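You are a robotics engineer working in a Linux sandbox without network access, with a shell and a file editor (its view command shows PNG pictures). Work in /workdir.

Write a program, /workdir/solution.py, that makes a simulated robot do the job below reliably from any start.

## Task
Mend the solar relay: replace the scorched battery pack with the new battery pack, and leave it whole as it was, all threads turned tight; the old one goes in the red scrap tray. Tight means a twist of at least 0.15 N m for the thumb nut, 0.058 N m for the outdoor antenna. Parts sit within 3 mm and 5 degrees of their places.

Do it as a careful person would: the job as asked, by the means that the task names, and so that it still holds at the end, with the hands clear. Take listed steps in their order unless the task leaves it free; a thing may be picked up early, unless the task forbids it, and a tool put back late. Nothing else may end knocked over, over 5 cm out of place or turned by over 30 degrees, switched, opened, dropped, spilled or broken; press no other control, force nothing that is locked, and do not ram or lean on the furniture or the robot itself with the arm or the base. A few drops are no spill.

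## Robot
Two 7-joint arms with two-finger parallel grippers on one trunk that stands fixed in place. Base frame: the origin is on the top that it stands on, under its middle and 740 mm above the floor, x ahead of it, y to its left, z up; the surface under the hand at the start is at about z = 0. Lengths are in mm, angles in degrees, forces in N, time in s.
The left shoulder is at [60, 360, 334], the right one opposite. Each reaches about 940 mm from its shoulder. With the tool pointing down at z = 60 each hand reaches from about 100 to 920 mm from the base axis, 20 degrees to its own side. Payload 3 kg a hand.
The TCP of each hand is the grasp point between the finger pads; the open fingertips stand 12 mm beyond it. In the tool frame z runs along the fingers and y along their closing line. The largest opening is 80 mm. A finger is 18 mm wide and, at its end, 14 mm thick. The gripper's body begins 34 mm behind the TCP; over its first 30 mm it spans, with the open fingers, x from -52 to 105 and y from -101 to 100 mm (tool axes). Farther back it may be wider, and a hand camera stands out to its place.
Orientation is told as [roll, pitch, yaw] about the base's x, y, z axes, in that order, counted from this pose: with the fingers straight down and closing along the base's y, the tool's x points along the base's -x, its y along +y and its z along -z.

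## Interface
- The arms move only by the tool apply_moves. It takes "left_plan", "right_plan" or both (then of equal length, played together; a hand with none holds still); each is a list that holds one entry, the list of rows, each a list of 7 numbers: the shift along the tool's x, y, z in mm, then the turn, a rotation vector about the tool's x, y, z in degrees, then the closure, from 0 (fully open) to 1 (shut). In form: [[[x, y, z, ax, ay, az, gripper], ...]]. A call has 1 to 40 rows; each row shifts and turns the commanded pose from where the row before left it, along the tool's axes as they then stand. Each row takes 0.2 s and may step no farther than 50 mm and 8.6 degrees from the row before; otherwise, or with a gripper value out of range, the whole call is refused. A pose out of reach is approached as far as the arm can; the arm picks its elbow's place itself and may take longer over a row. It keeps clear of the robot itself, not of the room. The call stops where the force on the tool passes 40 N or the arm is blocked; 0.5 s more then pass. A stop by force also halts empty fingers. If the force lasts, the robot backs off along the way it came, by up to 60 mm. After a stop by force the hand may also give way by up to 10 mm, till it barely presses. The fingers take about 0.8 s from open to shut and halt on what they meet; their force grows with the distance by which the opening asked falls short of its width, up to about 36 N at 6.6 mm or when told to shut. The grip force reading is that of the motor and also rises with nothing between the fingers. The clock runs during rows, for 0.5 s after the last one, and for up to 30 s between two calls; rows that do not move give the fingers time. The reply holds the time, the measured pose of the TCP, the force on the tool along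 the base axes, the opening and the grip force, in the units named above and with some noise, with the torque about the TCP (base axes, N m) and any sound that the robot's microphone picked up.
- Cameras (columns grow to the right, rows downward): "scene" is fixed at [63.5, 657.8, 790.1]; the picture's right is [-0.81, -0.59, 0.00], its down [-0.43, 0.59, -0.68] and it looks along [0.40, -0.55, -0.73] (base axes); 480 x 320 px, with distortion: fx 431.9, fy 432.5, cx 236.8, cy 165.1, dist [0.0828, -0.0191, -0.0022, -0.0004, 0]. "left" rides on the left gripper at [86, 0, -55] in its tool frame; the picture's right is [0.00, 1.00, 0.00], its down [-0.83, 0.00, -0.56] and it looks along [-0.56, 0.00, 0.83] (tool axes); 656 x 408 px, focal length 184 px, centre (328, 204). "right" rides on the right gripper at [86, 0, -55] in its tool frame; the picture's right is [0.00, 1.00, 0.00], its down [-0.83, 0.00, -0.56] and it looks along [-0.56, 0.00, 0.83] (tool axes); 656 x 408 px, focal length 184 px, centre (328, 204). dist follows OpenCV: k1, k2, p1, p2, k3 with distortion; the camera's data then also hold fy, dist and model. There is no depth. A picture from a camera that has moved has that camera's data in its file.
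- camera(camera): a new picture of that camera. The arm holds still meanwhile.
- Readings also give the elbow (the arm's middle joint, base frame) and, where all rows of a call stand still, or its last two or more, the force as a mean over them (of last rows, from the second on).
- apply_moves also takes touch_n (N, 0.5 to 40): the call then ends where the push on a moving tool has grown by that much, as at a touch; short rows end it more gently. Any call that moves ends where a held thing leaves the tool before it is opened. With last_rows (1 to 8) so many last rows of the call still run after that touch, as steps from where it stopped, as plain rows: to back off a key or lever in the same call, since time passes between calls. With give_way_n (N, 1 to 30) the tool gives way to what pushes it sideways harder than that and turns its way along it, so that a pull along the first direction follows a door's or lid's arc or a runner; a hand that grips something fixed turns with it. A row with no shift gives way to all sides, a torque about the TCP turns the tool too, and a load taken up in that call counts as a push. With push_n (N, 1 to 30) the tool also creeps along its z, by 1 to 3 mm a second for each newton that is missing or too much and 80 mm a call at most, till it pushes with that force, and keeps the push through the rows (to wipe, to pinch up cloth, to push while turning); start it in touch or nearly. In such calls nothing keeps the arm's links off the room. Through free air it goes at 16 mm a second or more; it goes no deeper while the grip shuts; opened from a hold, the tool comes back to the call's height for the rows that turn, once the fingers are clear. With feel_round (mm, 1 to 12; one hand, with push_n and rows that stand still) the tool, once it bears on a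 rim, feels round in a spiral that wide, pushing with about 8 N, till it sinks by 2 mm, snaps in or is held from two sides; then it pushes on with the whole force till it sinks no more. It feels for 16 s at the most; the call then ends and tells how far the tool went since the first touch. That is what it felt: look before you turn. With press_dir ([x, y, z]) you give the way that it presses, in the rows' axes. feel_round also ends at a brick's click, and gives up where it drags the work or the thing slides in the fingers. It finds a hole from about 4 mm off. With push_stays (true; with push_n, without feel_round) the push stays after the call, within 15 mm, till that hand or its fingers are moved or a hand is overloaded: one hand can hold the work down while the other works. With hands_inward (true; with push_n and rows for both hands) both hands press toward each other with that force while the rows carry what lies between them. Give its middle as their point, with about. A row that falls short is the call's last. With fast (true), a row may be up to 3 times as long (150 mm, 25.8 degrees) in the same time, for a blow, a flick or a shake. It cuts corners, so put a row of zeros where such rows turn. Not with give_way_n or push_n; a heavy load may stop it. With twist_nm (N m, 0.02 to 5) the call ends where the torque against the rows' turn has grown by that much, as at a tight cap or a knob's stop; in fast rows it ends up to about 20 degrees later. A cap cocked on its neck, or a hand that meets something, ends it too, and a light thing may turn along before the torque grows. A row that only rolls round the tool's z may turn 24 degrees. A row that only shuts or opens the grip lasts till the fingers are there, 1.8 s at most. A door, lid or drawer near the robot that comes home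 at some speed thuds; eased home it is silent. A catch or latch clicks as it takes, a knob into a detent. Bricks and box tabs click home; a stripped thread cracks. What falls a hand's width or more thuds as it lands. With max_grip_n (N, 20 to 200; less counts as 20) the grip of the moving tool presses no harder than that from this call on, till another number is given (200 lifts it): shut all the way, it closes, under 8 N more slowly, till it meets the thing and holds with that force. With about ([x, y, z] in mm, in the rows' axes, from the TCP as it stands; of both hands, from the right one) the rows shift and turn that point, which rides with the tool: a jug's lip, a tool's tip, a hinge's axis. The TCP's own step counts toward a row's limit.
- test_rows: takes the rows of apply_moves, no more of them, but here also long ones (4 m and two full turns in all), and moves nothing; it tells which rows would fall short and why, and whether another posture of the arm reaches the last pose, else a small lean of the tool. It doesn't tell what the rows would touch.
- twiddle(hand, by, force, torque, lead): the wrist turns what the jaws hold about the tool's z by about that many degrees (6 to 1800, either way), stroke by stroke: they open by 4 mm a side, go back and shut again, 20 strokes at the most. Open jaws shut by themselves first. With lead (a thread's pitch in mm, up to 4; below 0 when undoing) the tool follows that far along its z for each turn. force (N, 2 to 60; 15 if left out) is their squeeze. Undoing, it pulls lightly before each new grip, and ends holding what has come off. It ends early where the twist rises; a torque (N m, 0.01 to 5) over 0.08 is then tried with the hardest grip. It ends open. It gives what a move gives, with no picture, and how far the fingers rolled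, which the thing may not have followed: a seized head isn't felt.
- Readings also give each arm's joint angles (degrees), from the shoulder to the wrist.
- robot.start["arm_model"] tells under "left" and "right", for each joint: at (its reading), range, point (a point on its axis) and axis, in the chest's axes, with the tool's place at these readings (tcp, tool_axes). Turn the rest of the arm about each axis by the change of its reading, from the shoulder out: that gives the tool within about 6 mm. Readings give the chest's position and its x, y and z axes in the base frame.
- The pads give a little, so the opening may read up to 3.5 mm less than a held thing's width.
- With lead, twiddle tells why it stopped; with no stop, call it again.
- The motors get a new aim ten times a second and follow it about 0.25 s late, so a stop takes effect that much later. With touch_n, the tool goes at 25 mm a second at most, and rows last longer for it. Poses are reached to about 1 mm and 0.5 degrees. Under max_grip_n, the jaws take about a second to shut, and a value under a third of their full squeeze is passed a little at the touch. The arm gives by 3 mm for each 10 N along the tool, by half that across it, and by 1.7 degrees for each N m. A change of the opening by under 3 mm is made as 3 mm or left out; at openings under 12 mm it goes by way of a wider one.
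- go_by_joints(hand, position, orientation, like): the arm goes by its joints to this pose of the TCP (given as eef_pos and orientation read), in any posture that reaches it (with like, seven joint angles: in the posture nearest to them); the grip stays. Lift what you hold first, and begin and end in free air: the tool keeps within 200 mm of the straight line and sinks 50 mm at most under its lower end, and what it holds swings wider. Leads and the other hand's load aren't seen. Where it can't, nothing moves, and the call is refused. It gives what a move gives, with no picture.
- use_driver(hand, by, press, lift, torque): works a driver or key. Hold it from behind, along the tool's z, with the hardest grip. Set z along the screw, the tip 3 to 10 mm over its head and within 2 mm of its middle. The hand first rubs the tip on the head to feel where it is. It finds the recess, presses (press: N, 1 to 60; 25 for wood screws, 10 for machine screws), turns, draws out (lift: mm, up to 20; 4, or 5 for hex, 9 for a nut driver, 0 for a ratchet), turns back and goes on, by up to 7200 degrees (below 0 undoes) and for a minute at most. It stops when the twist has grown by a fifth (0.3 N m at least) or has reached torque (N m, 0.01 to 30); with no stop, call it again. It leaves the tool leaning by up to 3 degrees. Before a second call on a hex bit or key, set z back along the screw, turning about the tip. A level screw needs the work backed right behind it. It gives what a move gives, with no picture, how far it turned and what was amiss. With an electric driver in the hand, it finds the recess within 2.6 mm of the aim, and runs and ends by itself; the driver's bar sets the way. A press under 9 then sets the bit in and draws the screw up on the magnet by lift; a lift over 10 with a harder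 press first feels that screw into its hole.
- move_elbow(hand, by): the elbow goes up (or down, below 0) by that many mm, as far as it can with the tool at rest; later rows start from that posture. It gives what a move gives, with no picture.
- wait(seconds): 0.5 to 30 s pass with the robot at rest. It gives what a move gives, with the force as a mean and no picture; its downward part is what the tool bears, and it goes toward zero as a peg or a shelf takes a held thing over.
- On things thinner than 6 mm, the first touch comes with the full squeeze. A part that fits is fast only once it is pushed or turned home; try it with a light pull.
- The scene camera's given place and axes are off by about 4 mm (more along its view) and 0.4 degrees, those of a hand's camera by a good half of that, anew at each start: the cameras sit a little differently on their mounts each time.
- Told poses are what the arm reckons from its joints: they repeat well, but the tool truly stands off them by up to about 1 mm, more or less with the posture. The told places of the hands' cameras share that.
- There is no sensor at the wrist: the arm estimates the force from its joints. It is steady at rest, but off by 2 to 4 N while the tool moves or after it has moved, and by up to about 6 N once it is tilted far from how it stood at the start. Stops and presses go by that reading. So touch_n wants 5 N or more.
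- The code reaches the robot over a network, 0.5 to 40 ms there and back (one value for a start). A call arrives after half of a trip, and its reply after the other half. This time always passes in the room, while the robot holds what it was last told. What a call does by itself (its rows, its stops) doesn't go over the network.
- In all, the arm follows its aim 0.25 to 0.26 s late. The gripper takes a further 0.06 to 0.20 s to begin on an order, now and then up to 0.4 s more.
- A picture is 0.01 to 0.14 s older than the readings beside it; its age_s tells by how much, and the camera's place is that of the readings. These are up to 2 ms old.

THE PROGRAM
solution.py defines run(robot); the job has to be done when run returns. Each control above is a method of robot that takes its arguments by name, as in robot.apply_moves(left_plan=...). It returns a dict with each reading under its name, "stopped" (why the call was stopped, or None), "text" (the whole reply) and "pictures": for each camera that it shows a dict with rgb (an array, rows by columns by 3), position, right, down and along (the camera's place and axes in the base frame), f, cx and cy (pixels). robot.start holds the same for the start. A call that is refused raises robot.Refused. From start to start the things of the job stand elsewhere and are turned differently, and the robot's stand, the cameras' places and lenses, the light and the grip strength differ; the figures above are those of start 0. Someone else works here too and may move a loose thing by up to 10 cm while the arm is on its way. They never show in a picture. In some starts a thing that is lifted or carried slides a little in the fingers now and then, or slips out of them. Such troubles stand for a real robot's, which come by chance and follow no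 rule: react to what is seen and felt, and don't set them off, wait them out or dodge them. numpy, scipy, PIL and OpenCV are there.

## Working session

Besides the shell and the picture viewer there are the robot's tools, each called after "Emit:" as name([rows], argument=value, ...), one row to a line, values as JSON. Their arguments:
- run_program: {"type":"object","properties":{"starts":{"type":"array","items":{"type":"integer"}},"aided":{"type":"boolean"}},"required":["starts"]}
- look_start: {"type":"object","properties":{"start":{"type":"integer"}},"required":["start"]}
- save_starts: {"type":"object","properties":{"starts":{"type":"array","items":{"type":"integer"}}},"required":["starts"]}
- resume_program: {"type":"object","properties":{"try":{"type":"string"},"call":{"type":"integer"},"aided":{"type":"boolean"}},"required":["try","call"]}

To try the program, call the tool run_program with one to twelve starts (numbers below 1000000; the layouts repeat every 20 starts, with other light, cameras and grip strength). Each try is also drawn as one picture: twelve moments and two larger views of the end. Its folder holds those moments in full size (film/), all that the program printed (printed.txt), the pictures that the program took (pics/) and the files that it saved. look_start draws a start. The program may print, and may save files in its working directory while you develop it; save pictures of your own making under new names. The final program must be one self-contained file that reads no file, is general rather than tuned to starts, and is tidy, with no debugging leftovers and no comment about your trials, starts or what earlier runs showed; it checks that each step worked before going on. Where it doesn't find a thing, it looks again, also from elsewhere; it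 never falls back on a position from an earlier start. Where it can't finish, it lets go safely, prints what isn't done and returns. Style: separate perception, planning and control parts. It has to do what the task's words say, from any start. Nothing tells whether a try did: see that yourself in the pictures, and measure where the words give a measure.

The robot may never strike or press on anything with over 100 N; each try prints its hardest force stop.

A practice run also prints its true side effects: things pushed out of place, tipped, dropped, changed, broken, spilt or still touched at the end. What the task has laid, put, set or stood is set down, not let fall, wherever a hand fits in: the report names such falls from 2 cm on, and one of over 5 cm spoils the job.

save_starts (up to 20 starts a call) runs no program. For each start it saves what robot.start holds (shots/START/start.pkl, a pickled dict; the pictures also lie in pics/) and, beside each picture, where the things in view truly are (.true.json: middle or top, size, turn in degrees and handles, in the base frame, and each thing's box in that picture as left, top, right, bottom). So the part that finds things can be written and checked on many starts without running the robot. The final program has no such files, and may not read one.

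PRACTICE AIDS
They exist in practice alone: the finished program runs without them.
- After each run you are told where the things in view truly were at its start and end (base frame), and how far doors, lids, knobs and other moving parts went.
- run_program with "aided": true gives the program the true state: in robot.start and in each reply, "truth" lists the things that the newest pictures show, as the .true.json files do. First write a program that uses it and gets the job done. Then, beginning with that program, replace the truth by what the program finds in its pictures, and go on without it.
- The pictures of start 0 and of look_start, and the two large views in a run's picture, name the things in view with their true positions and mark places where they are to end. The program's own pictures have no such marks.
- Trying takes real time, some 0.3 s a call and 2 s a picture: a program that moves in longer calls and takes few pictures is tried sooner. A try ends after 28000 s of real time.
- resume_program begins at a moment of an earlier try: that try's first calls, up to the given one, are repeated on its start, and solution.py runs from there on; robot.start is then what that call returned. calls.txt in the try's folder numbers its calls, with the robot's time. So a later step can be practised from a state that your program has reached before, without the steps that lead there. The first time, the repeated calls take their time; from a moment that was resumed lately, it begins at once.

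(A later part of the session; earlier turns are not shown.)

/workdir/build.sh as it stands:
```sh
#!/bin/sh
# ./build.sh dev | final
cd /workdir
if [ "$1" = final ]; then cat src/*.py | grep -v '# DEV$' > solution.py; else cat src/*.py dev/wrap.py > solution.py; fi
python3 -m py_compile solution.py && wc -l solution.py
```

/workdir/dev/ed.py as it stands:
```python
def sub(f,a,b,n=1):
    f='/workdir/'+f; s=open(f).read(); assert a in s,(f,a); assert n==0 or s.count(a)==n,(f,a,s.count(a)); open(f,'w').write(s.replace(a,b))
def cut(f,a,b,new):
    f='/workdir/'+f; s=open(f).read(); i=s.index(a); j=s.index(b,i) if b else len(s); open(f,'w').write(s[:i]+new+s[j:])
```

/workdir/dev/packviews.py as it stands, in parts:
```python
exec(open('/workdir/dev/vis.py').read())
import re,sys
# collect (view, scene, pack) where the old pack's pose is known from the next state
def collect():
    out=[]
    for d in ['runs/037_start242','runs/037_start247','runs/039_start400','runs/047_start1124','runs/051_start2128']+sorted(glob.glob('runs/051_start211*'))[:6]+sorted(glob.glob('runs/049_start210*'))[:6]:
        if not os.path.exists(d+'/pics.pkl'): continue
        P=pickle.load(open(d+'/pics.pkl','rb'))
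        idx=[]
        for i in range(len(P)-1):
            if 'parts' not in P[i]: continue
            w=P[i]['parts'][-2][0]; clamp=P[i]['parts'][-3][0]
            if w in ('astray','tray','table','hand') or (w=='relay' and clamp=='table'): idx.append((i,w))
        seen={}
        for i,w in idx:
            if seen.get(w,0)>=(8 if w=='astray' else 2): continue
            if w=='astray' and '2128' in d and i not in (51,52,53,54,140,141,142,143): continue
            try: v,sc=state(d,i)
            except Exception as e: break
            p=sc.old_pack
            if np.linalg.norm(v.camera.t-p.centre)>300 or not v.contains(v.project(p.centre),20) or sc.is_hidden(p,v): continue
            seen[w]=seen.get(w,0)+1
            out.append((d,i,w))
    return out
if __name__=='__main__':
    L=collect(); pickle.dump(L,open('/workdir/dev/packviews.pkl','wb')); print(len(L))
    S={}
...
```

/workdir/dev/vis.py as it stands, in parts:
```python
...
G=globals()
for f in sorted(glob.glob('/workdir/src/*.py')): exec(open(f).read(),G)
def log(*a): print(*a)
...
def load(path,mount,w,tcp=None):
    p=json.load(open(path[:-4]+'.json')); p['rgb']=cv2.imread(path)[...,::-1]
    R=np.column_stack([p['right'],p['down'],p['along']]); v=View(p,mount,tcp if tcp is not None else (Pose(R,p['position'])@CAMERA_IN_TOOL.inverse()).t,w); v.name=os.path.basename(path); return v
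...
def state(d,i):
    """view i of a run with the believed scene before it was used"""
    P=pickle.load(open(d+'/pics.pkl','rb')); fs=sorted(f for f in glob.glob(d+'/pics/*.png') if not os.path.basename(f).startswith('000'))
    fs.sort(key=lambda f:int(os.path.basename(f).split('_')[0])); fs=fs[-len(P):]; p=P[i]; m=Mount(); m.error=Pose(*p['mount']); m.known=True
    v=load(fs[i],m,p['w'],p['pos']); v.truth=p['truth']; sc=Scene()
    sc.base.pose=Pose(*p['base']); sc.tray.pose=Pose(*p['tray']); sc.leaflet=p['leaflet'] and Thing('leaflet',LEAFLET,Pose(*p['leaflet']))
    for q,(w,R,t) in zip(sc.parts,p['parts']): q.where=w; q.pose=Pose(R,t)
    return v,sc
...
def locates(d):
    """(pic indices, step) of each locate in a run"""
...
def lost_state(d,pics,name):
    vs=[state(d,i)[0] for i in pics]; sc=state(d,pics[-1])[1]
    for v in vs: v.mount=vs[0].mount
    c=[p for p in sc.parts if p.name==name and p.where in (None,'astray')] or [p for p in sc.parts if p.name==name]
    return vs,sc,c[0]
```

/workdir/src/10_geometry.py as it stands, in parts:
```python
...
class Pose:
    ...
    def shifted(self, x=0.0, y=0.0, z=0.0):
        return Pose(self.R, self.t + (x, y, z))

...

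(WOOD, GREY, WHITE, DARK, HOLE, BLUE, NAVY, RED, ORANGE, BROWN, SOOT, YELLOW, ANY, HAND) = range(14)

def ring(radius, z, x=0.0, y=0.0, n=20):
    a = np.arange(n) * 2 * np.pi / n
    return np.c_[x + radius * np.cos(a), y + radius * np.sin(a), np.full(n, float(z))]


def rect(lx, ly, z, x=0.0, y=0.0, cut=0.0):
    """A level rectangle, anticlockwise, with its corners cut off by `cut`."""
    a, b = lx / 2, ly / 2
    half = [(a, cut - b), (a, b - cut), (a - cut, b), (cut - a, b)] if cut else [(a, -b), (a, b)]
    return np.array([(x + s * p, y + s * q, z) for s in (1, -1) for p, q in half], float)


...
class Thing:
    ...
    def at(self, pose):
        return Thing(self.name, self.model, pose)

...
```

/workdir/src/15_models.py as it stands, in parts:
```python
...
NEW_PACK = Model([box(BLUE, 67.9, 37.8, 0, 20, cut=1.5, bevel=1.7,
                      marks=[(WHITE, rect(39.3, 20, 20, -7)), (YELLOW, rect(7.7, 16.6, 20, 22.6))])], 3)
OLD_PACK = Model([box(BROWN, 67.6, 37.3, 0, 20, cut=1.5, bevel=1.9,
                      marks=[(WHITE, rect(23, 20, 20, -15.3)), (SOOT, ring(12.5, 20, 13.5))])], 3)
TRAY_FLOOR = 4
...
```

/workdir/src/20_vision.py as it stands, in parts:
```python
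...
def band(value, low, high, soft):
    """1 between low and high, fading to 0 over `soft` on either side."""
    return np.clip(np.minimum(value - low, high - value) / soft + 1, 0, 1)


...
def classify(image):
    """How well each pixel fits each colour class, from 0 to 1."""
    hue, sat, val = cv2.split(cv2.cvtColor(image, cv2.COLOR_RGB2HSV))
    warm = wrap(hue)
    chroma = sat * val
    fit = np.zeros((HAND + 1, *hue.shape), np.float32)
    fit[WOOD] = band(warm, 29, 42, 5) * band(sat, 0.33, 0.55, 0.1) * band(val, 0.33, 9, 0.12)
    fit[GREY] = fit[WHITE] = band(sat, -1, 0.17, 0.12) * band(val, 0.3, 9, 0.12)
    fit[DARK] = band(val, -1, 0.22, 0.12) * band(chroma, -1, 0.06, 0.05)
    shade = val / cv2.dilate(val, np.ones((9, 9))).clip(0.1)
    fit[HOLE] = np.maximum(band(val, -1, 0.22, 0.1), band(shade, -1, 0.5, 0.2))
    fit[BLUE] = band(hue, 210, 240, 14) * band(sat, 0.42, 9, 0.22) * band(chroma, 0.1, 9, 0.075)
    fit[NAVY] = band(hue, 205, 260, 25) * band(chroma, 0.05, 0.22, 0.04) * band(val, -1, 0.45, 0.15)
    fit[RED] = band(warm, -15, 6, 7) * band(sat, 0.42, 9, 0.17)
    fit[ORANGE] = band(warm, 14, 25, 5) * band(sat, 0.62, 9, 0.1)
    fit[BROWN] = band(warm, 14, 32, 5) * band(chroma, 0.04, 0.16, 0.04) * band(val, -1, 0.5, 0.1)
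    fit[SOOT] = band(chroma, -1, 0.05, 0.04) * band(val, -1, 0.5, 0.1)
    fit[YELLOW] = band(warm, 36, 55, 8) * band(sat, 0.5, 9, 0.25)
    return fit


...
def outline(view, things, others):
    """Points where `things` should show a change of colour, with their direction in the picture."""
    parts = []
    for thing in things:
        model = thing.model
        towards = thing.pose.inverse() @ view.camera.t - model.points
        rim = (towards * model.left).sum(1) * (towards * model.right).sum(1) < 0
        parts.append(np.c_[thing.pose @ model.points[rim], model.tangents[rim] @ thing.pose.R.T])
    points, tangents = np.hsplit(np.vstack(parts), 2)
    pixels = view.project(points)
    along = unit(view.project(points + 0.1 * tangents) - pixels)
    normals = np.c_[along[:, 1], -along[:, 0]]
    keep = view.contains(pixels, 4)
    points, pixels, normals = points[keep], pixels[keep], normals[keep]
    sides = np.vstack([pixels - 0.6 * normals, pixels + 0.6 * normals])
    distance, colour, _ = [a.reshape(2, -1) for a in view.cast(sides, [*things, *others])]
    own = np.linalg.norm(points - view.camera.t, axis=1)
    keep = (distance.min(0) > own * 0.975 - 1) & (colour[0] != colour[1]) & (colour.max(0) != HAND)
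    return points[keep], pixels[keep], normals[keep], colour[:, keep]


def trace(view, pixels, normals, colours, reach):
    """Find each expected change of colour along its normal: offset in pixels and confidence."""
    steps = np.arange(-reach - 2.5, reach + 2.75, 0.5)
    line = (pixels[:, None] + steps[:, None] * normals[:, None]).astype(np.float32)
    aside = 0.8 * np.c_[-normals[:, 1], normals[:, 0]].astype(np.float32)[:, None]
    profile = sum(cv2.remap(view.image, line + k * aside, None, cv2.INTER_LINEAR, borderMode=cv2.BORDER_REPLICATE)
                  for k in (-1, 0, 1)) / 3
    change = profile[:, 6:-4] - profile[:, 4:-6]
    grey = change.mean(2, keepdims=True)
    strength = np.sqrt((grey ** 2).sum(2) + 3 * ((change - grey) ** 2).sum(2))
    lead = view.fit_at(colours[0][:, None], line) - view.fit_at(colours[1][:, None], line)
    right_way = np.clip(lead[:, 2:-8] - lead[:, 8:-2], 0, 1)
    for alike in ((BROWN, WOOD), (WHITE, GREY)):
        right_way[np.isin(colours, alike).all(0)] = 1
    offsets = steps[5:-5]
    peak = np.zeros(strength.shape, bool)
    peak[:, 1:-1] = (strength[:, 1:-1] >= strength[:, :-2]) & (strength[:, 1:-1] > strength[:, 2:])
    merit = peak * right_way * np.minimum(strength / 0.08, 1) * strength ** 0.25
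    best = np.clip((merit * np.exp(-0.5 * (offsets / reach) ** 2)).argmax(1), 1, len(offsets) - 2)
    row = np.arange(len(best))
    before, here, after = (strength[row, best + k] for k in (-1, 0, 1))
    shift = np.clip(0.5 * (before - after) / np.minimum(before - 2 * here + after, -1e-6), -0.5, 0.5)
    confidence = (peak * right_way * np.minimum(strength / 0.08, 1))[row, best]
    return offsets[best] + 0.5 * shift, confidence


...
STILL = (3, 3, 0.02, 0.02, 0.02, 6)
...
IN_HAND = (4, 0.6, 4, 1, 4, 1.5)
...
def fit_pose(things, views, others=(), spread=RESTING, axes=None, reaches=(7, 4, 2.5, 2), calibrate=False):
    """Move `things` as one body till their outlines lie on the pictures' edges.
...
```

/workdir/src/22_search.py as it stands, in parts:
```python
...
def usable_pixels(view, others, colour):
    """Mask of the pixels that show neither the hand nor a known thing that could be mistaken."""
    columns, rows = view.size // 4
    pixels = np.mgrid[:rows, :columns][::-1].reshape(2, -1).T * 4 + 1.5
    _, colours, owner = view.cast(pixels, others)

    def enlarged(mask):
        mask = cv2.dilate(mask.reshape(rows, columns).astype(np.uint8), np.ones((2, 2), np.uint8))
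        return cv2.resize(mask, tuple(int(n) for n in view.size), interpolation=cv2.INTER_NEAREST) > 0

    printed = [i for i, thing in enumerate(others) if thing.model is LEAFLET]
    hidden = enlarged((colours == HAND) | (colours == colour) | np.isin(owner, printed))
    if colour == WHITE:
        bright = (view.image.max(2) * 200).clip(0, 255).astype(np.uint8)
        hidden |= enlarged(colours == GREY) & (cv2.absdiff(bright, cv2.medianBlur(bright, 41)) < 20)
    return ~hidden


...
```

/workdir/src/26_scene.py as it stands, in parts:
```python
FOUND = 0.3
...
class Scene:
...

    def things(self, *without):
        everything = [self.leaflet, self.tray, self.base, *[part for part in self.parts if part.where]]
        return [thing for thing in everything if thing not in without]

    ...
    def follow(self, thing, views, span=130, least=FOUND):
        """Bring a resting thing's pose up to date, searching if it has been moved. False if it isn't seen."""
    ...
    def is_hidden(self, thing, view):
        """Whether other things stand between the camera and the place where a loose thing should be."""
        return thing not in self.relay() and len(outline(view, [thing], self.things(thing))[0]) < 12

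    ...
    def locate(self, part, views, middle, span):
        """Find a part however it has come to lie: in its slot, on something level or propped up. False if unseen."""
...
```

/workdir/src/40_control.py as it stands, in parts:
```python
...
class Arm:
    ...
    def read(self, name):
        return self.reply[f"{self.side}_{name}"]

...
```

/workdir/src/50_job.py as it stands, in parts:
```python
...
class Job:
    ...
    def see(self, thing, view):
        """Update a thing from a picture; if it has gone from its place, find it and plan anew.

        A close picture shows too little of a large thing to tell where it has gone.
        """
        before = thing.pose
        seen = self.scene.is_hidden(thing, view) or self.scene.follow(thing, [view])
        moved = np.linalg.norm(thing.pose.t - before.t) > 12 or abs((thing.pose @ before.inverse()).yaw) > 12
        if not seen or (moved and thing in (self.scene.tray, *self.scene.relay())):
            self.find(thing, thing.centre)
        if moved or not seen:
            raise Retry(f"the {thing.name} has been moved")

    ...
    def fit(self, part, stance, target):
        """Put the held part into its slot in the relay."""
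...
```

View /workdir/pics/m.png

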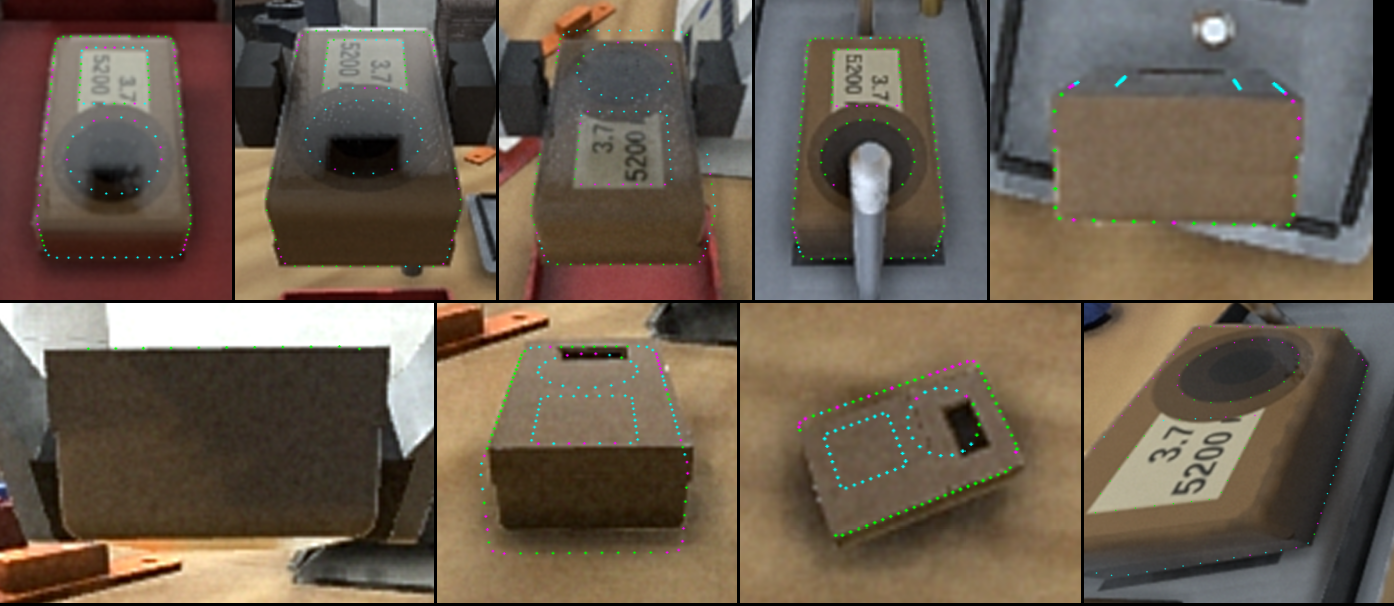

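```bash
cd /workdir; sed -n '/^class Planner/,$p' src/30_planning.py
```

```text
class Planner:
    """Chooses how to grip one part and where to put it next, on its way to "relay", "tray" or "table"."""

    COMFORT, PATIENCE = 35, 16

    def __init__(self, scene, part, goal, main, helper):
        self.scene, self.part, self.goal, self.main, self.helper = scene, part, goal, main, helper
        self.reaches = [main, helper]
        self.takers = self.reaches if goal == "tray" else [main]
        self.heights = scene.heights(part)
        self.roomy = grown(self.heights, 12)
        self.round_relay = scene.heights(part, *scene.relay())
        self.usual_grips = [grip for grip in part.upright_grips() if not grip.cost]
        self.dead_ends = set()
        self.spots = functools.cache(lambda: self.free_spots(15) + self.free_spots(50))
        self.rests, self.landing = functools.cache(self.find_rests), functools.cache(self.find_landing)
        self.righting_grips, self.shapes = functools.cache(self.find_righting_grips), functools.cache(self.find_shapes)
        self.goes_direct = functools.cache(lambda reach, grip: bool(self.direct(reach, grip)))

    def stance(self, reach, tool, heights, opening):
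        """The stance for a pose of the tool, or None if it is out of reach or not clear."""
        stance = reach.stance_for(tool)
        clear = reach.allows(stance) and slack(heights, stance, hand_points(opening)) > 1.5
        return stance if clear and not reach.has_refused(stance) else None

    def variants(self, pose, in_slot=False):
        """The poses of a round part that are as good as this one."""
        if self.part.model.period:
            return [pose]
        ends = [pose, flipped(pose)] if self.part.model is SLEEVE and pose.tilt > 45 else [pose]
        return [end @ Pose.flat(0, 0, 0, yaw) for end in ends for yaw in (self.part.yaws if in_slot else ALL_ROUND)]

    # ----- where to put it -----

    def free_spots(self, ease):
        """Poses on bare wood, the best first, that leave room for the hand wherever it has yet to work."""
        scene, part = self.scene, self.part
        free = scene.wood & (self.heights == 0)
        room = cv2.distanceTransform(free.astype(np.uint8), cv2.DIST_L2, 5) * CELL
        loose = [other for other in scene.parts if other is not part and other.where in ("table", "astray")]
        keep_off = [(other.centre, other.opening / 2 + 45) for other in loose]
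        if part.model.height > 40:
            sooner = [other for other in loose if scene.parts.index(other) > scene.parts.index(part)]
            keep_off += [(scene.base.pose @ (*stud, 0), 140) for stud in STUDS]
            keep_off += [(other.centre, 140) for other in [scene.tray, *sooner]]
        for place, radius in keep_off:
            room[np.linalg.norm(CELLS - place[:2], axis=-1) < radius - ease] = 0
        places = CELLS[::4, ::4][room[::4, ::4] > 15]
        in_front = places[:, 0] > self.main.shoulder[0]
        places = places[in_front & np.any([reach.covers(places) for reach in self.takers], axis=0)]
        cramped = sum(np.maximum(0, 240 - np.linalg.norm(places - fixture.pose.t[:2], axis=1)) for fixture in FIXTURES)
        way = np.linalg.norm(places - scene.base.centre[:2], axis=1) + 2 * cramped
        spots = []
        for yaw in range(0, 360 if part.model.period else 1, 20):
            covered = (Pose.flat(0, 0, 0, yaw) @ footprint(part.model))[:, :2]
            least = cell_values(room, places[:, None] + covered).min(1)
            cost = way + 3 * np.maximum(0, 50 - least)
            cost += 0.7 * abs(wrap(yaw - part.pose.yaw)) * bool(part.model.period)
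            spots += [(c, *place, yaw) for c, place in zip(cost[least > 15], places[least > 15])]
        return [Pose.flat(x, y, 0, yaw) for _, x, y, yaw in sorted(spots)]

    def find_rests(self, axis):
        """Costs and poses in which the part may be let go, the best first; a squat one settles from a little tip."""
        rests = []
        for rank, way in enumerate(self.part.ways):
            most = min(self.part.tip, 18) if rank else self.part.tip
            rests += [(500 * rank + 8 * abs(tip), resting(self.part.model, way @ turn(tip * np.array(axis))))
                      for tip in sorted(range(-most, most + 1, 6), key=abs)]
        return rests

    def find_landing(self, grip):
        """The pose nearest to upright in which a grip can set the part down on an empty table, and its cost."""
        for cost, pose in self.rests(tuple(grip.pose.R[:, 1].round(3))):
            if rests_clear(pose @ grip.pose, grip.opening):
                return pose, cost + lean_of(pose @ grip.pose)
        return None, math.inf

    def direct(self, reach, grip):
        """Pairs of stance and target with which this grip takes the part straight to the relay or the tray."""
        part, scene = self.part, self.scene
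        if self.goal == "relay" and reach is self.main and grip.proper:
            options = [(self.stance(reach, target @ grip.pose, self.round_relay, part.opening), target)
                       for target in self.variants(scene.base.pose @ part.slot, True)]
            return [option for option in options if option[0] is not None]
        way = min(part.ways, key=lambda way: lean_of(Pose(way) @ grip.pose))
        if self.goal == "tray" and lean_of(Pose(way) @ grip.pose) < 3:
            options = []
            for lean, x, yaw in itertools.product((0, 14, -14, 24, -24, 32, -32), (0, -20, 20), range(0, 360, 30)):
                lying = resting(part.model, way @ turn(lean * grip.pose.R[:, 1]))
                target = scene.tray.pose @ Pose.flat(x, 0, TRAY_FLOOR, yaw) @ lying
                stance = self.stance(reach, target @ grip.pose, self.heights, grip.width + 8)
                if stance is not None and reach.ease(stance) > 10:
                    cost = (abs(lean) + abs(x) / 5 + abs(wrap(yaw, 180)) / 8 + abs(reach.wrist(stance) + 45) / 30
                            + max(0, self.COMFORT - reach.ease(stance)))
                    options.append((cost, stance, target))
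            return [option[1:] for option in sorted(options, key=lambda option: option[0])[:1]]
        return []

    def leads_on(self, pose):
        """Whether the part, laid at a pose, is easily picked up again and taken to its goal or set more upright."""
        way = self.part.way_of(pose)
        if cell_values(self.heights, pose @ self.part.model.skin).any():
            return False
        grips = self.righting_grips(way) if way else self.usual_grips
        for (tool, grip), reach in itertools.product(self.approaches(pose, grips), self.takers):
            stance = self.stance(reach, tool, self.roomy, grip.opening)
            if stance is not None and reach.ease(stance) > self.COMFORT:
                if way and misses(tool, grip.opening, self.shapes()[0], 10):
                    return True
                if not way and (self.goal == "table" or self.goes_direct(reach, grip)):
                    return True
        return False

    def find_righting_grips(self, way):
        """From each side, the best grip that takes the part, lying this way on an empty table, nearer to upright."""
        pose = resting(self.part.model, self.part.ways[way])
        grips = [grip for grip in self.part.leaning_grips if rests_clear(pose @ grip.pose, grip.opening)
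                 and self.landing(grip)[1] < 500 * way and self.is_safe(grip)]
        grips.sort(key=lambda grip: grip.cost + self.landing(grip)[1], reverse=True)
        return list({grip.pose.R.round(2).tobytes(): grip for grip in grips}.values())

    def aside(self, reach, grip):
        """Pairs of stance and target with which this grip sets the part down at the best spot on the table."""
        lying, _ = self.landing(grip)
        for spot in self.spots() if lying else ():
            if reach.covers(spot.t):
                options = [(self.stance(reach, place @ lying @ grip.pose, self.roomy, grip.opening), place @ lying)
                           for place in self.variants(spot)]
                options = [(stance, target) for stance, target in options
                           if stance is not None and reach.ease(stance) > self.COMFORT]
                if self.part.way_of(lying):
                    options = [option for option in options if self.leads_on(settled(self.part, option[1], 0))]
                if options and self.leads_on(settled(self.part, options[0][1], 0)):
                    return options
        return []

    def put(self, reach, grip, wrist):
        """Where the held part goes next, as (where, stance, target) with the wrist near an angle; or None."""
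        options = self.direct(reach, grip)
        where, options = (self.goal, options) if options else ("table", self.aside(reach, grip))
        return (where, *min(options, key=lambda option: abs(reach.wrist(option[0]) - wrist))) if options else None

    # ----- how to take it -----

    def approaches(self, pose, grips, in_slot=False):
        """Pairs of tool pose and grip that take the part, at a pose, from above and without touching the table."""
        axes = np.array([grip.pose.R for grip in grips]).reshape(-1, 3, 3)
        for variant in self.variants(pose, in_slot):
            _, closing, pointing = (variant.R[2] @ axes).T
            for index in np.flatnonzero((-pointing > math.cos(math.radians(MOST_LEAN))) & (np.abs(closing) < 0.55)):
                grip = grips[index]
                if is_over_table(variant @ grip.pose, grip.opening):
                    yield variant @ grip.pose, grip

    def is_safe(self, grip):
        """Whether the hand touches the part with its pads only."""
        model = self.part.model
        return not grip.cost or ((grip.pose.inverse() @ model.corners)[:, 2].min() > -30
                                 and not is_inside(grip.pose @ hand_points(grip.width + 5), model, 1))

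    def pick(self, start):
        """The best (reach, stance, grip) from which the part can be put somewhere useful, or None."""
        part = self.part
        if part.where in ("relay", "studs"):
            approaches = self.approaches(part.pose, self.usual_grips, in_slot=True)
            return self.best_pick([self.main], self.round_relay, approaches, start)
        approaches = self.approaches(part.pose, part.upright_grips(part.where == "table"))
        return self.best_pick(self.reaches, self.heights, approaches, start) or self.tight_pick(part.pose, start)

    def find_shapes(self):
        """The exact shapes of the other things, as a cloud, and the heights of what the hand has to keep well off."""
        things = self.scene.things(self.part, self.scene.leaflet)
        return cloud_of(things), self.scene.heights(self.part, *things)

    def tight_pick(self, pose, start):
        """Where the usual grips have no room to spare, try all grips against the exact shapes."""
        part, choice = self.part, None
        cloud, heights = self.shapes()
        ranked = sorted(self.approaches(pose, part.upright_grips(part.where == "table") + part.leaning_grips),
                        key=lambda option: lean_of(option[0]) + option[1].cost + self.landing(option[1])[1])
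        free = ((tool, grip) for tool, grip in ranked if misses(tool, grip.opening, cloud) and self.is_safe(grip))
        while not choice and len(self.dead_ends) < self.PATIENCE and (batch := list(itertools.islice(free, 150))):
            choice = self.best_pick(self.reaches, heights, batch, start)
        return choice

    def best_pick(self, reaches, heights, approaches, start):
        options = []
        for (tool, grip), reach in itertools.product(approaches, reaches):
            stance = self.stance(reach, tool, heights, grip.opening)
            if stance is not None:
                wrist = reach.wrist(stance)
                cost = (grip.cost + 2 * abs(stance[4]) + abs(stance[5]) + 120 * (reach is self.helper)
                        + 0.5 * abs(wrist + 45) + 0.15 * abs(wrist - reach.wrist(start))
                        + (0 if self.goes_direct(reach, grip) else 400 + self.landing(grip)[1])
                        + 30 * max(0, self.COMFORT - 10 - reach.ease(stance)))
                options.append((cost, reach, stance, grip))
        for cost, reach, stance, grip in sorted(options, key=lambda option: option[0]):
            if cost < math.inf and (reach, grip) not in self.dead_ends and len(self.dead_ends) < self.PATIENCE:
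                if self.goes_direct(reach, grip) or self.aside(reach, grip):
                    return reach, stance, grip
                self.dead_ends.add((reach, grip))
        return None

    # ----- how to free it -----

    def shove(self, start):
        """(reach, first stance, last stance) of a push with shut fingers after which the part can be gripped."""
        part = self.part
        skin = part.pose @ part.model.skin
        surface = np.max([tops(thing) for thing in self.scene.things(part)], axis=0)
        cloud, heights = self.shapes()
        for length, heading in itertools.product((35, 70, 110), range(0, 360, 20)):
            steps = np.outer(np.linspace(0, length, length // 8), turn([0, 0, heading])[:, 0])
            end = part.pose.shifted(*steps[-1] * 0.8)
            if (cell_values(surface, skin + steps[1:, None]) > skin[:, 2] + 1).any():
                continue
            if not cell_values(grown(np.uint8(self.scene.wood), 60), end.t):
                continue
            pushes = ((reach, *[self.stance(reach, tool.shifted(*step), heights, 0) for step in (steps[0], steps[-1])])
                      for tool in behind(skin, part.centre, heading)
                      if all(misses(tool.shifted(*step), 0, cloud) for step in steps) for reach in self.reaches)
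            push = next((push for push in pushes if push[1] is not None and push[2] is not None), None)
            if push and self.tight_pick(end, start):
                return push
        return None
```

```bash
cd /workdir; cp -r src /tmp/src_before_pack; cat > /tmp/e.py <<'E'
exec(open('/workdir/dev/ed.py').read())
sub('src/10_geometry.py','(WOOD, GREY, WHITE, DARK, HOLE, BLUE, NAVY, RED, ORANGE, BROWN, SOOT, YELLOW, ANY, HAND) = range(14)','(WOOD, GREY, WHITE, PAPER, DARK, HOLE, BLUE, NAVY, RED, ORANGE, BROWN, YELLOW, ANY, GLOSSY, HAND) = range(15)')
sub('src/15_models.py','marks=[(WHITE, rect(23, 20, 20, -15.3)), (SOOT, ring(12.5, 20, 13.5))]','marks=[(PAPER, rect(23, 20, 20, -15.3)), (GLOSSY, ring(16.5, 20, 13.5))]')
sub('src/20_vision.py','''    fit[BROWN] = band(warm, 14, 32, 5) * band(chroma, 0.04, 0.16, 0.04) * band(val, -1, 0.5, 0.1)
    fit[SOOT] = band(chroma, -1, 0.05, 0.04) * band(val, -1, 0.5, 0.1)
''','''    fit[BROWN] = np.maximum(band(warm, 14, 32, 5) * band(chroma, 0.04, 0.16, 0.04) * band(val, -1, 0.5, 0.1),
                            band(warm, 14, 37, 4) * band(chroma, 0.04, 9, 0.04) * band(val, -1, 0.28, 0.06))
    fit[PAPER] = np.maximum(fit[WHITE], band(warm, 37, 60, 4) * band(sat, -1, 0.38, 0.1) * band(val, 0.3, 9, 0.1))
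''')
sub('src/20_vision.py','(colour.max(0) != HAND)','(colour.max(0) <= ANY)')
sub('src/20_vision.py','((BROWN, WOOD), (WHITE, GREY))','((BROWN, WOOD), (BROWN, PAPER), (WHITE, GREY))')
E
python3 /tmp/e.py; sed -n 45,52p src/10_geometry.py
cat > dev/packq.py <<'E'
import sys,glob
src=sys.argv[1]
exec(open('/workdir/dev/vis.py').read().replace('/workdir/src/',src+'/'))
L=pickle.load(open('/workdir/dev/packviews.pkl','rb'))
R={}
for d,i,w in L:
    v,sc=state(d,i); p=sc.old_pack; others=sc.things(p)
    f=fit_pose([p],[v],others,STILL if w!='hand' else IN_HAND, None if w!='hand' else v.hand.pose.R)
    wrong=max(fit_pose([p.at(p.pose.shifted(*s))],[v],others,STILL).quality for s in ((45,0,0),(0,45,0),(-45,0,0),(0,-45,0),(30,30,0),(-30,-30,0))) if w in('astray','table','tray') else 0
    R.setdefault(w,[]).append((round(f.quality,2),round(f.edges,2),round(wrong,2)))
for w,r in R.items():
    r=np.array(r); print(w,len(r),'q',np.sort(r[:,0])[:8].tolist(),'med',np.median(r[:,0]),'e',np.sort(r[:,1])[:4].tolist(),'wrong',np.sort(r[:,2])[-5:].tolist())
E
python3 dev/packq.py /tmp/src_before_pack > /tmp/o1 & python3 dev/packq.py /workdir/src > /tmp/o2; wait; cat /tmp/o1 /tmp/o2
```

```text
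    def tilt(self):
        return math.degrees(math.acos(np.clip(self.R[2, 2], -1, 1)))


(WOOD, GREY, WHITE, PAPER, DARK, HOLE, BLUE, NAVY, RED, ORANGE, BROWN, YELLOW, ANY, GLOSSY, HAND) = range(15)


def ring(radius, z, x=0.0, y=0.0, n=20):
relay 34 q [0.42, 0.46, 0.47, 0.52, 0.56, 0.58, 0.6, 0.61] med 0.685 e [0.51, 0.63, 0.65, 0.67] wrong [0.0, 0.0, 0.0, 0.0, 0.0]
astray 26 q [0.17, 0.24, 0.24, 0.26, 0.27, 0.28, 0.3, 0.33] med 0.46499999999999997 e [0.36, 0.38, 0.42, 0.46] wrong [0.1, 0.11, 0.11, 0.11, 0.19]
hand 18 q [0.46, 0.48, 0.51, 0.54, 0.57, 0.57, 0.57, 0.59] med 0.605 e [0.56, 0.58, 0.65, 0.67] wrong [0.0, 0.0, 0.0, 0.0, 0.0]
tray 27 q [0.33, 0.35, 0.37, 0.39, 0.45, 0.47, 0.48, 0.48] med 0.53 e [0.45, 0.45, 0.46, 0.5] wrong [0.07, 0.07, 0.1, 0.22, 0.25]
table 2 q [0.1, 0.22] med 0.16 e [0.35, 0.47] wrong [0.03, 0.09]
relay 34 q [0.38, 0.56, 0.58, 0.61, 0.65, 0.66, 0.67, 0.67] med 0.72 e [0.43, 0.74, 0.76, 0.77] wrong [0.0, 0.0, 0.0, 0.0, 0.0]
astray 26 q [0.26, 0.26, 0.29, 0.34, 0.35, 0.36, 0.46, 0.47] med 0.585 e [0.38, 0.4, 0.46, 0.51] wrong [0.16, 0.16, 0.18, 0.2, 0.21]
hand 18 q [0.55, 0.62, 0.63, 0.65, 0.67, 0.69, 0.69, 0.69] med 0.705 e [0.67, 0.69, 0.77, 0.79] wrong [0.0, 0.0, 0.0, 0.0, 0.0]
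tray 27 q [0.36, 0.36, 0.37, 0.4, 0.46, 0.46, 0.47, 0.49] med 0.58 e [0.45, 0.49, 0.5, 0.53] wrong [0.11, 0.12, 0.13, 0.22, 0.25]
table 2 q [0.25, 0.33] med 0.29000000000000004 e [0.46, 0.59] wrong [0.1, 0.13]
```

```bash
cd /workdir; cat > /tmp/e.py <<'E'
exec(open('/workdir/dev/ed.py').read())
sub('src/50_job.py','''        before = thing.pose
        seen = self.scene.is_hidden(thing, view) or self.scene.follow(thing, [view])
''','''        before, least = thing.pose, FOUND / 2 if thing in self.scene.strays() else FOUND
        seen = self.scene.is_hidden(thing, view) or self.scene.follow(thing, [view], least=least)
''')
sub('src/26_scene.py','''    def things(self, *without):
''','''    def strays(self):
        return [part for part in self.parts if part.where == "astray"]

    def things(self, *without):
''')
E
python3 /tmp/e.py
cat > /tmp/a.py <<'E'
import sys
exec(open('/workdir/dev/vis.py').read())
def log(*a):
    if 'cands' in a[0] or 'settled' in a[0]: print(*a,end=' ')
def report(*a): pass
todo=[]
for d in ['runs/037_start242','runs/037_start247','runs/039_start400','runs/047_start1124','runs/051_start2128']:
    L=[l for l in locates(d) if l[2]=='old pack' and len(l[0])==3]
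    if '2128' in d: L=[L[i] for i in (0,1,3,21,22,23,24,25,27,29,31,33,-4,-3,-2,-1)]
    todo+=[(d,l) for l in L[:16]]
for d,(pics,st,name) in todo[int(sys.argv[1])::2]:
    vs,sc,p=lost_state(d,pics,name)
    near=vs[0].hand.pose.t[2]<160
    print(d[5:],pics[0],'near' if near else 'far',end=' ')
    ok=sc.locate(p,vs,p.centre if near else vs[0].hand.pose.t,40 if near else 260); print(ok,flush=True)
E
python3 /tmp/a.py 0 > /tmp/o1 & python3 /tmp/a.py 1 > /tmp/o2; wait; sort -k1,1 -k2,2n /tmp/o1 /tmp/o2
```

```text
037_start242 64 far   cands 0.64@[304, 51, 24]t6 0.54@[304, 51, 24]t6 0.50@[304, 51, 20]t0 0.42@[305, 51, 20]t0   settled astray [304.5  49.9  13.8] 6.1246404673840225 True
037_start242 67 near   cands 0.57@[304, 50, 24]t7 0.57@[304, 50, 24]t7 0.35@[302, 51, 20]t0 0.27@[308, 80, 22]t9   settled astray [305.1  49.6  14.1] 6.800982209441329 True
037_start247 56 far   cands 0.71@[254, -130, 24]t13 0.55@[254, -130, 24]t14 0.49@[254, -130, 23]t4 0.46@[254, -130, 22]t165   settled astray [ 255.9 -130.8   14.3] 13.38108431821345 True
037_start247 59 near   cands 0.62@[254, -130, 24]t12 0.62@[254, -130, 24]t12 0.40@[254, -130, 22]t168 0.39@[254, -130, 22]t168   settled astray [ 255.8 -130.2   13.8] 12.163215461385581 True
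039_start400 69 far   cands 0.72@[373, 82, 21]t1 0.72@[373, 82, 21]t1 0.71@[373, 82, 20]t0 0.52@[373, 82, 21]t2   settled studs [372.9  82.6  10.6] 1.143270666470193 True
039_start400 72 near   cands 0.63@[373, 82, 21]t1 0.63@[373, 82, 21]t1 0.63@[373, 82, 21]t1 0.60@[373, 82, 20]t0   settled studs [372.6  82.4  10.9] 0.9604470306109786 True
047_start1124 48 far   cands 0.56@[163, 76, 24]t5 0.49@[163, 77, 20]t0 0.36@[163, 76, 22]t175 0.34@[163, 76, 20]t180   settled astray [162.5  75.4  13.7] 5.335927318284314 True
047_start1124 51 near   cands 0.54@[163, 76, 24]t6 0.54@[163, 76, 24]t6 0.39@[164, 76, 20]t0 0.35@[163, 76, 22]t175   settled astray [162.5  75.4  13.7] 5.563582479939712 True
051_start2128 48 far   cands 0.54@[390, 102, 44]t90 0.54@[390, 102, 44]t90 0.51@[389, 102, 46]t90 0.50@[389, 102, 46]t90   settled astray [387.1 111.7  43.8] 90.00107184726271 True
051_start2128 51 near   cands 0.50@[390, 102, 44]t90 0.49@[390, 102, 44]t90 0.42@[389, 103, 44]t90 0.42@[389, 103, 44]t90   settled astray [387.2 111.7  43.8] 90.00007167944509 True
051_start2128 58 near   cands 0.50@[390, 102, 44]t90 0.49@[390, 102, 44]t90 0.49@[390, 102, 44]t90 0.49@[390, 102, 44]t90   settled astray [387.6 111.9  43.6] 90.10012237913297 True
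051_start2128 121 near   cands 0.50@[390, 102, 44]t90 0.50@[390, 102, 44]t90 0.50@[390, 102, 44]t90 0.49@[390, 102, 44]t90   settled astray [387.4 111.8  43.7] 89.95931432400022 True
051_start2128 127 far   cands 0.68@[570, -135, 10]t180 0.67@[570, -135, 10]t180 0.64@[569, -135, 11]t177 0.61@[569, -135, 11]t177   settled astray [ 569.6 -135.    20. ] 180.0 True
051_start2128 130 near   cands 0.56@[569, -135, 9]t179 0.56@[569, -135, 9]t179 0.55@[569, -135, 9]t179 0.55@[569, -135, 9]t179   settled astray [ 569.4 -135.4   20. ] 180.0 True
051_start2128 137 far   cands 0.53@[461, -235, 19]t91 0.49@[462, -235, 19]t89 0.47@[462, -235, 19]t90 0.46@[462, -235, 19]t89   settled astray [ 471.2 -236.6   18.7] 89.99999999999999 True
051_start2128 140 near   cands 0.52@[461, -235, 18]t89 0.52@[461, -235, 18]t89 0.51@[461, -235, 19]t90 0.37@[462, -235, 19]t90   settled astray [ 471.  -237.1   18.6] 89.99999999999999 True
051_start2128 147 near   cands 0.51@[461, -235, 18]t90 0.51@[461, -235, 18]t90 0.50@[461, -235, 19]t90 0.47@[461, -235, 18]t90   settled astray [ 471.1 -237.    18.6] 89.99999999999999 True
051_start2128 153 near   cands 0.55@[461, -235, 18]t89 0.54@[461, -235, 19]t90 0.46@[461, -235, 18]t89 0.46@[461, -235, 19]t90   settled astray [ 470.9 -236.9   18.6] 89.99999999999999 True
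051_start2128 160 near   cands 0.55@[461, -235, 18]t90 0.55@[461, -235, 18]t90 0.37@[462, -235, 19]t90 0.37@[462, -235, 19]t90   settled astray [ 471.  -236.9   18.6] 89.99999999999999 True
051_start2128 167 near   cands 0.51@[461, -235, 19]t90 0.51@[461, -235, 19]t90 0.51@[461, -235, 19]t90 0.36@[462, -235, 19]t90   settled astray [ 471.1 -237.    18.6] 89.99999999999999 True
051_start2128 192 far   cands 0.53@[462, -235, 20]t90 0.52@[462, -235, 20]t90 0.52@[462, -235, 20]t90 0.52@[462, -235, 20]t90   settled astray [ 452.3 -233.6   18.7] 89.99999999999999 True
051_start2128 195 far   cands 0.22@[361, -31, 18]t41 0.22@[361, -31, 18]t41 0.22@[404, -45, 11]t41 0.22@[404, -45, 11]t41 False
051_start2128 198 far   cands 0.71@[461, -236, 19]t91 0.70@[461, -236, 19]t91 0.70@[461, -236, 19]t91 0.69@[461, -236, 19]t90   settled astray [ 471.  -237.5   18.6] 89.99999999999999 True
051_start2128 201 near   cands 0.53@[461, -235, 19]t90 0.53@[461, -235, 19]t90 0.53@[461, -235, 19]t90 0.52@[461, -235, 19]t90   settled astray [ 471.2 -237.1   18.6] 89.99999999999999 True
```

```bash
cd /workdir; cat > /tmp/e.py <<'E'
exec(open('/workdir/dev/ed.py').read())
sub('src/22_search.py','''        hidden |= enlarged(colours == GREY) & (cv2.absdiff(bright, cv2.medianBlur(bright, 41)) < 20)
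''','''        hidden |= enlarged(colours == GREY) & (cv2.absdiff(bright, cv2.medianBlur(bright, 41)) < 20)
        hidden |= enlarged((colours == PAPER) | (colours == GLOSSY))
''')
sub('src/15_models.py','marks=[(WHITE, rect(39.3, 20, 20, -7))','marks=[(PAPER, rect(39.3, 20, 20, -7))')
E
python3 /tmp/e.py; cat dev/resume.py; cat dev/wrap.py | head -80; grep -n "===== 9" -A60 runs/051_start2115/log.txt | grep -v gap | cut -c1-170 | head -50
```

```text
import sys,pickle,subprocess
r=pickle.load(open(f'{sys.argv[1]}/step{sys.argv[2]}.pkl','rb'))
subprocess.run(['./build.sh','dev']); s=open('solution.py').read().replace('RESUME = None',f'RESUME = {r!r}'); open('solution.py','w').write(s); print('call',r[1])


# ---- development only ----
import pickle as _pk, time as _tm
_LOG = open('log.txt', 'w')
def log(*a):
    print(*[np.round(x, 1).tolist() if isinstance(x, np.ndarray) else round(float(x), 2) if isinstance(x, (float, np.floating)) else x for x in a], file=_LOG); _LOG.flush()
_NAMES = {'relay': 'relay base', 'cover': 'solar cover', 'tray': 'red scrap tray', 'new pack': 'new batt', 'old pack': 'scorched', 'board': 'board', 'sleeve': 'sleeve', 'clamp': 'clamp', 'thumb nut': 'thumb nut', 'antenna': 'antenna'}
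_HALF = {'relay': 38, 'cover': 37.5, 'tray': 12, 'new pack': 10, 'old pack': 10, 'board': 6, 'sleeve': 7, 'clamp': 7.5, 'thumb nut': 8, 'antenna': 48}
def report(tag, name, fit, thing):
    c = fit.pose @ (0, 0, _HALF[name]); out = []
    ts = [t for t in PROXY.truth or [] if _NAMES[name] in t['name'] and 'centre' in t]
    if ts:
        t = min(ts, key=lambda t: np.linalg.norm(c - t['centre']))
        out = ['ERR', c - t['centre'], round(wrap(fit.pose.yaw - t['yaw'], thing.model.period), 1) if thing.model.period else '-', 'tilt', t['tilt']]
    log('  ', tag, name, 'q', fit.quality, 'e', fit.edges, 'n', fit.count, 'moved', fit.pose.t - thing.pose.t, round(fit.move.yaw, 1), 'tilt', round(fit.pose.tilt, 1), *out)
def snapshot(job, view):
    s = job.scene
    PROXY.pics[-1].update(mount=(view.mount.error.R, view.mount.error.t), base=(s.base.pose.R, s.base.pose.t), tray=(s.tray.pose.R, s.tray.pose.t), leaflet=s.leaflet and (s.leaflet.pose.R, s.leaflet.pose.t), parts=[(p.where, p.pose.R, p.pose.t) for p in s.parts])
    _pk.dump(PROXY.pics, open('pics.pkl', 'wb'))
class _Proxy:
    def __init__(s, r):
        s.r = r; s.start = r.start; s.Refused = r.Refused; s.n = 0; s.last = r.start; s.truth = r.start.get('truth', []); s.pics = []
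    def __getattr__(s, name):
        f = getattr(s.r, name)
        def call(**k):
            try: rep = f(**k); s.n += 1
            except s.Refused as e: log('REFUSED', name, str(e)[:300]); raise
            if 'truth' in rep: s.truth = rep['truth']
            if name == 'camera':
                h = k['camera']; p = rep['pictures'][h]
                s.pics.append(dict(n=s.n, side=h, position=list(p['position']), truth=rep.get('truth'), pos=s.last.get(h+'_eef_pos'), ori=s.last.get(h+'_orientation'), w=s.last.get(h+'_grip_width')))
                log(f'#{s.n} pic {len(s.pics) - 1}')
            elif name == 'test_rows':
                log(f'#{s.n} test', '' if 'fall short' not in rep['text'] else rep['text'][:400])
            else:
                s.last = rep
                h = k.get('hand') or ('left' if 'left_plan' in k else 'right' if 'right_plan' in k else getattr(s, 'h', 'right')); s.h = h
                ex = [x[:200].replace("the force on the tool changed by as much as was asked; the commanded pose now lies on the row's line, as far along as the tool got", 'TOUCH') for x in rep['text'].split('\n') if not x.startswith(('clock', 'left_', 'right_', 'chest', 'left joints', 'right joints'))]
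                log(f'#{s.n}', name[:2], h[0], rep['clock'], *rep[h+'_eef_pos'], '|', *rep[h+'_orientation'], 'F', *rep.get(h+'_mean force', rep[h+'_contact_force']), 'T', rep[h+'_wrist_torque'][2], 'w', rep[h+'_grip_width'], 'J', round(rep[h+'_joint angles'][2]), round(rep[h+'_joint angles'][6]), *[f'{a[:5]}={b}' for a, b in k.items() if 'plan' not in a and a != 'hand'], *ex)
            return rep
        return call
import io as _io, base64 as _b64, zlib as _zl
LAST = 99
RESUME = None
class _Pk(_pk.Pickler):
    def persistent_id(s, o):
        if isinstance(o, _Proxy): return 'PROXY'
        if isinstance(o, Model):
            return next((k for k, v in globals().items() if v is o), None)
        if isinstance(o, type) and globals().get(o.__name__) is o: return o.__name__
class _Un(_pk.Unpickler):
    def persistent_load(s, k): return globals()[k]
_bring, _step = Job.bring, [0]
def _brought(job, part, goal, *a):
    if a: log('== make room', part.name); return _bring(job, part, goal, *a)
    _step[0] += 1
    if RESUME and _step[0] < RESUME[0]: return
    if _step[0] > LAST: raise Trouble('enough')
    f = _io.BytesIO()
    for a in job.arms: a.reply = {k: v for k, v in a.reply.items() if k not in ('pictures', 'arm_model', 'truth')}
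    for p in job.scene.parts: p.__dict__.pop('leaning_grips', None)
    _Pk(f).dump(job.__dict__)
    _pk.dump((_step[0], PROXY.n, _b64.b64encode(_zl.compress(f.getvalue()))), open(f'step{_step[0]}.pkl', 'wb'))
    log('=====', _step[0], part.name, goal, 'call', PROXY.n, 't', round(PROXY.last['clock']))
    _bring(job, part, goal)
Job.bring = _brought
_run = run
def run(robot):
    global PROXY
    PROXY = _Proxy(robot)
    if RESUME:
        PROXY.n = RESUME[1]
        def init(job, robot):
            _init(job, PROXY_DUMMY()); job.__dict__.update(_Un(_io.BytesIO(_zl.decompress(_b64.b64decode(RESUME[2])))).load())
            fresh = relay_parts(); job.scene.around = surroundings(job.scene.wood)
            for a in job.arms:
                a.reach = Reach(a.side); a.robot = PROXY
                if len(RESUME) > 3:
                    a.reply = PROXY.r.apply_moves(**{a.side + '_plan': [[[0] * 6 + [0.6]]]}); a.opening = a.width
398:===== 9 old pack tray call 246 t 371
399-  plan pick relay True [318.6, 28.9, 33.4, 99.1, -0.0, 0.0] 0 37.4
400-#247 test 
401-#248 ap r 374.4 318.0 29.3 78.4 | 0.0 0.1 99.3 F -1.1 -4.0 3.6 T -0.01 w 54.0 J 32 -24
403-#249 pic 46
404-   follow relay q 0.85 e 0.91 n 100 moved [-0.3, 0.1, -0.0] 0.0 tilt 0.0
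405-#250 ap r 375.4 318.0 29.1 78.2 | 0.1 0.1 99.3 F -1.1 -4.1 3.6 T -0.02 w 54.0 J 32 -24
407-#251 ap r 377.8 318.5 29.2 33.2 | 0.1 0.1 99.4 F -2.4 -1.1 1.2 T 0.05 w 54.0 J 24 -18 touch=7
408-#252 pic 47
409-   follow relay q 0.8 e 0.86 n 100 moved [0.4, -0.1, -0.0] -0.0 tilt 0.0
410-#253 ap r 379.0 318.5 29.2 33.3 | 0.0 0.1 99.3 F -2.63 -1.18 1.06 T 0.03 w 37.5 J 24 -18
411-#254 ap r 381.1 318.3 28.4 111.4 | 0.1 0.1 99.3 F -1.7 -1.0 -1.9 T -0.09 w 37.5 J 37 -30 heard: pop
413-  plan put tray [531.3, -306.0, 27.4, 59.5, -0.0, 0.0] 0.0
414-#255 test 
415-#256 ap r 385.0 531.8 -306.5 150.7 | 0.0 0.1 59.4 F -0.1 -1.2 -0.2 T -0.05 w 37.5 J 19 -50
417-#257 pic 48
418-   held old pack q 0.57 e 0.68 n 100 moved [0.0, -0.7, 0.1] -0.2 tilt 0.4
419-   in hand [0.5, -0.3, 23.3] [-179.8, -0.3, -0.2]
420-   follow tray q 0.88 e 0.89 n 100 moved [1.6, -0.5, 0.0] -0.1 tilt 0.0
421-#258 ap r 386.0 532.5 -305.2 150.1 | 0.0 0.1 59.5 F 0.1 -0.7 -1.2 T -0.17 w 37.5 J 19 -50
423-#259 ap r 387.4 533.5 -305.5 136.9 | 0.5 -0.2 59.5 F 1.2 -2.4 0.4 T -0.09 w 37.5 J 18 -50 touch=5 stopped in row 5 (right hand): TOUCH
424-   touch True 109.56
425-#260 ap r 388.4 533.4 -305.7 150.3 | 0.5 -0.1 59.5 F -0.8 -2.3 -2.3 T -0.24 w 37.5 J 19 -51
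427-#261 pic 49
428-   held old pack q 0.54 e 0.67 n 100 moved [-0.0, -0.0, -0.0] 0.0 tilt 0.3
429-   in hand [0.6, -0.3, 23.4] [-179.9, -0.2, -0.1]
430-   follow tray q 0.86 e 0.88 n 100 moved [-0.3, -0.5, 0.0] -0.2 tilt 0.0
431-#262 ap r 389.4 532.4 -306.1 151.1 | 0.5 -0.2 59.5 F -1.0 -2.6 -1.4 T -0.09 w 37.5 J 19 -51
433-#263 ap r 393.8 532.9 -306.1 63.7 | 0.0 0.1 59.4 F -1.2 -2.1 2.1 T -0.07 w 37.5 J 13 -43 touch=5 stopped in row 19 (right hand): TOUCH
434-   touch True 36.32
435-#264 ap r 395.5 532.6 -305.5 150.4 | 0.0 0.1 59.4 F -0.1 -1.6 -0.7 T -0.24 w 37.5 J 18 -50
437-#265 test 
438-#266 ap r 399.1 532.7 -303.7 209.6 | 0.0 -0.2 171.3 F -1.7 -0.6 0.2 T -0.06 w 37.5 J 43 -166
440-#267 pic 50
441-#268 test 
442-#269 ap r 402.9 531.4 -303.7 210.5 | -0.3 -0.1 52.1 F -1.5 -3.8 0.9 T -0.09 w 37.5 J 23 -46
444-#270 pic 51
445-#271 test 
446-#272 ap r 406.8 531.4 -303.8 209.8 | 0.3 0.0 -68.0 F -1.6 -1.3 1.5 T 0.15 w 37.5 J 5 74
448-#273 pic 52
449-   follow tray q 0.74 e 0.76 n 150 moved [-0.3, -0.2, 0.0] 0.2 tilt 0.0
450-   follow clamp q 0.74 e 0.82 n 150 moved [-0.4, -0.4, 0.0] -0.0 tilt 0.0
451-RETRY the old pack does not come down where it should
452-  plan put tray [532.5, -307.7, 27.4, -90.5, -0.2, -0.1] 0.0
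453-#274 test 
454-#275 ap r 408.4 532.8 -307.6 150.3 | 0.0 0.0 -90.4 F -1.4 -3.0 0.6 T 0.08 w 37.5 J 4 97
456-#276 pic 53
457-   held old pack q 0.64 e 0.77 n 100 moved [0.0, 0.2, 0.1] -0.0 tilt 0.4
458-   in hand [0.8, -0.3, 23.3] [-179.8, -0.1, -0.4]
```

```bash
cd /workdir; python3 dev/resume.py runs/051_start2128 9; sed -i 's/^LAST = 99/LAST = 11/' solution.py; ls runs/051_start2128 | head -30 | tr '\n' ' '
```

```text
2321 solution.py
call 247
calls.txt film film.png log.txt pics pics.pkl printed.txt solution.py step1.pkl step2.pkl step3.pkl step4.pkl step5.pkl step6.pkl step7.pkl step8.pkl step9.pkl 
```

Emit:
resume_program(try="051_start2128", call=247)

```text
start 2128: the program ran to its end; ended at 622 s after 126 calls; force stops 0; side effects: none; picture: runs/052_start2128/film.png
truly, at the start (base frame, mm): relay base middle [386.0, 166.0, 38.0], turned -85.0 degrees; solar cover middle [386.0, 166.0, 47.0], turned -85.0 degrees; new battery pack middle [303.0, 365.0, 10.0], turned 140.0 degrees; thumb nut middle [382.0, 210.0, 75.0], turned -85.0 degrees; thumb nut middle [389.0, 122.0, 75.0], turned -85.0 degrees; outdoor antenna middle [406.0, 238.0, 115.0], turned -85.0 degrees; red scrap tray top [362.0, -110.0, 4.0], turned -106.0 degrees; leaflet middle [597.0, 183.0, 133.0], turned -80.0 degrees; red scrap tray middle [362.0, -110.0, 12.0], turned -106.0 degrees
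truly, at the end (base frame, mm): relay base middle [385.0, 166.0, 38.0], turned -85.0 degrees; battery clamp middle [385.0, 167.0, 38.0], turned -85.0 degrees; short sleeve middle [268.0, 243.0, 7.0], turned 29.0 degrees; radio board middle [236.0, -60.0, 6.0], turned -100.0 degrees; solar cover middle [156.0, 147.0, 37.0], turned -80.0 degrees; new battery pack middle [385.0, 166.0, 20.0], turned -85.0 degrees; thumb nut middle [428.0, 3.0, 8.0], turned 156.0 degrees; thumb nut middle [267.0, 67.0, 8.0], turned 118.0 degrees; outdoor antenna middle [252.0, 163.0, 48.0], turned 113.0 degrees; scorched battery pack middle [362.0, -108.0, 14.0], turned -106.0 degrees; red scrap tray top [362.0, -110.0, 4.0], turned -106.0 degrees
Not done: enough; the antenna is not known to be fitted; the thumb nut is not known to be fitted; the thumb nut is not known to be fitted; the cover is not known to be fitted; the board is not known to be fitted; the sleeve is not known to be fitted; the sleeve is not known to be fitted
```

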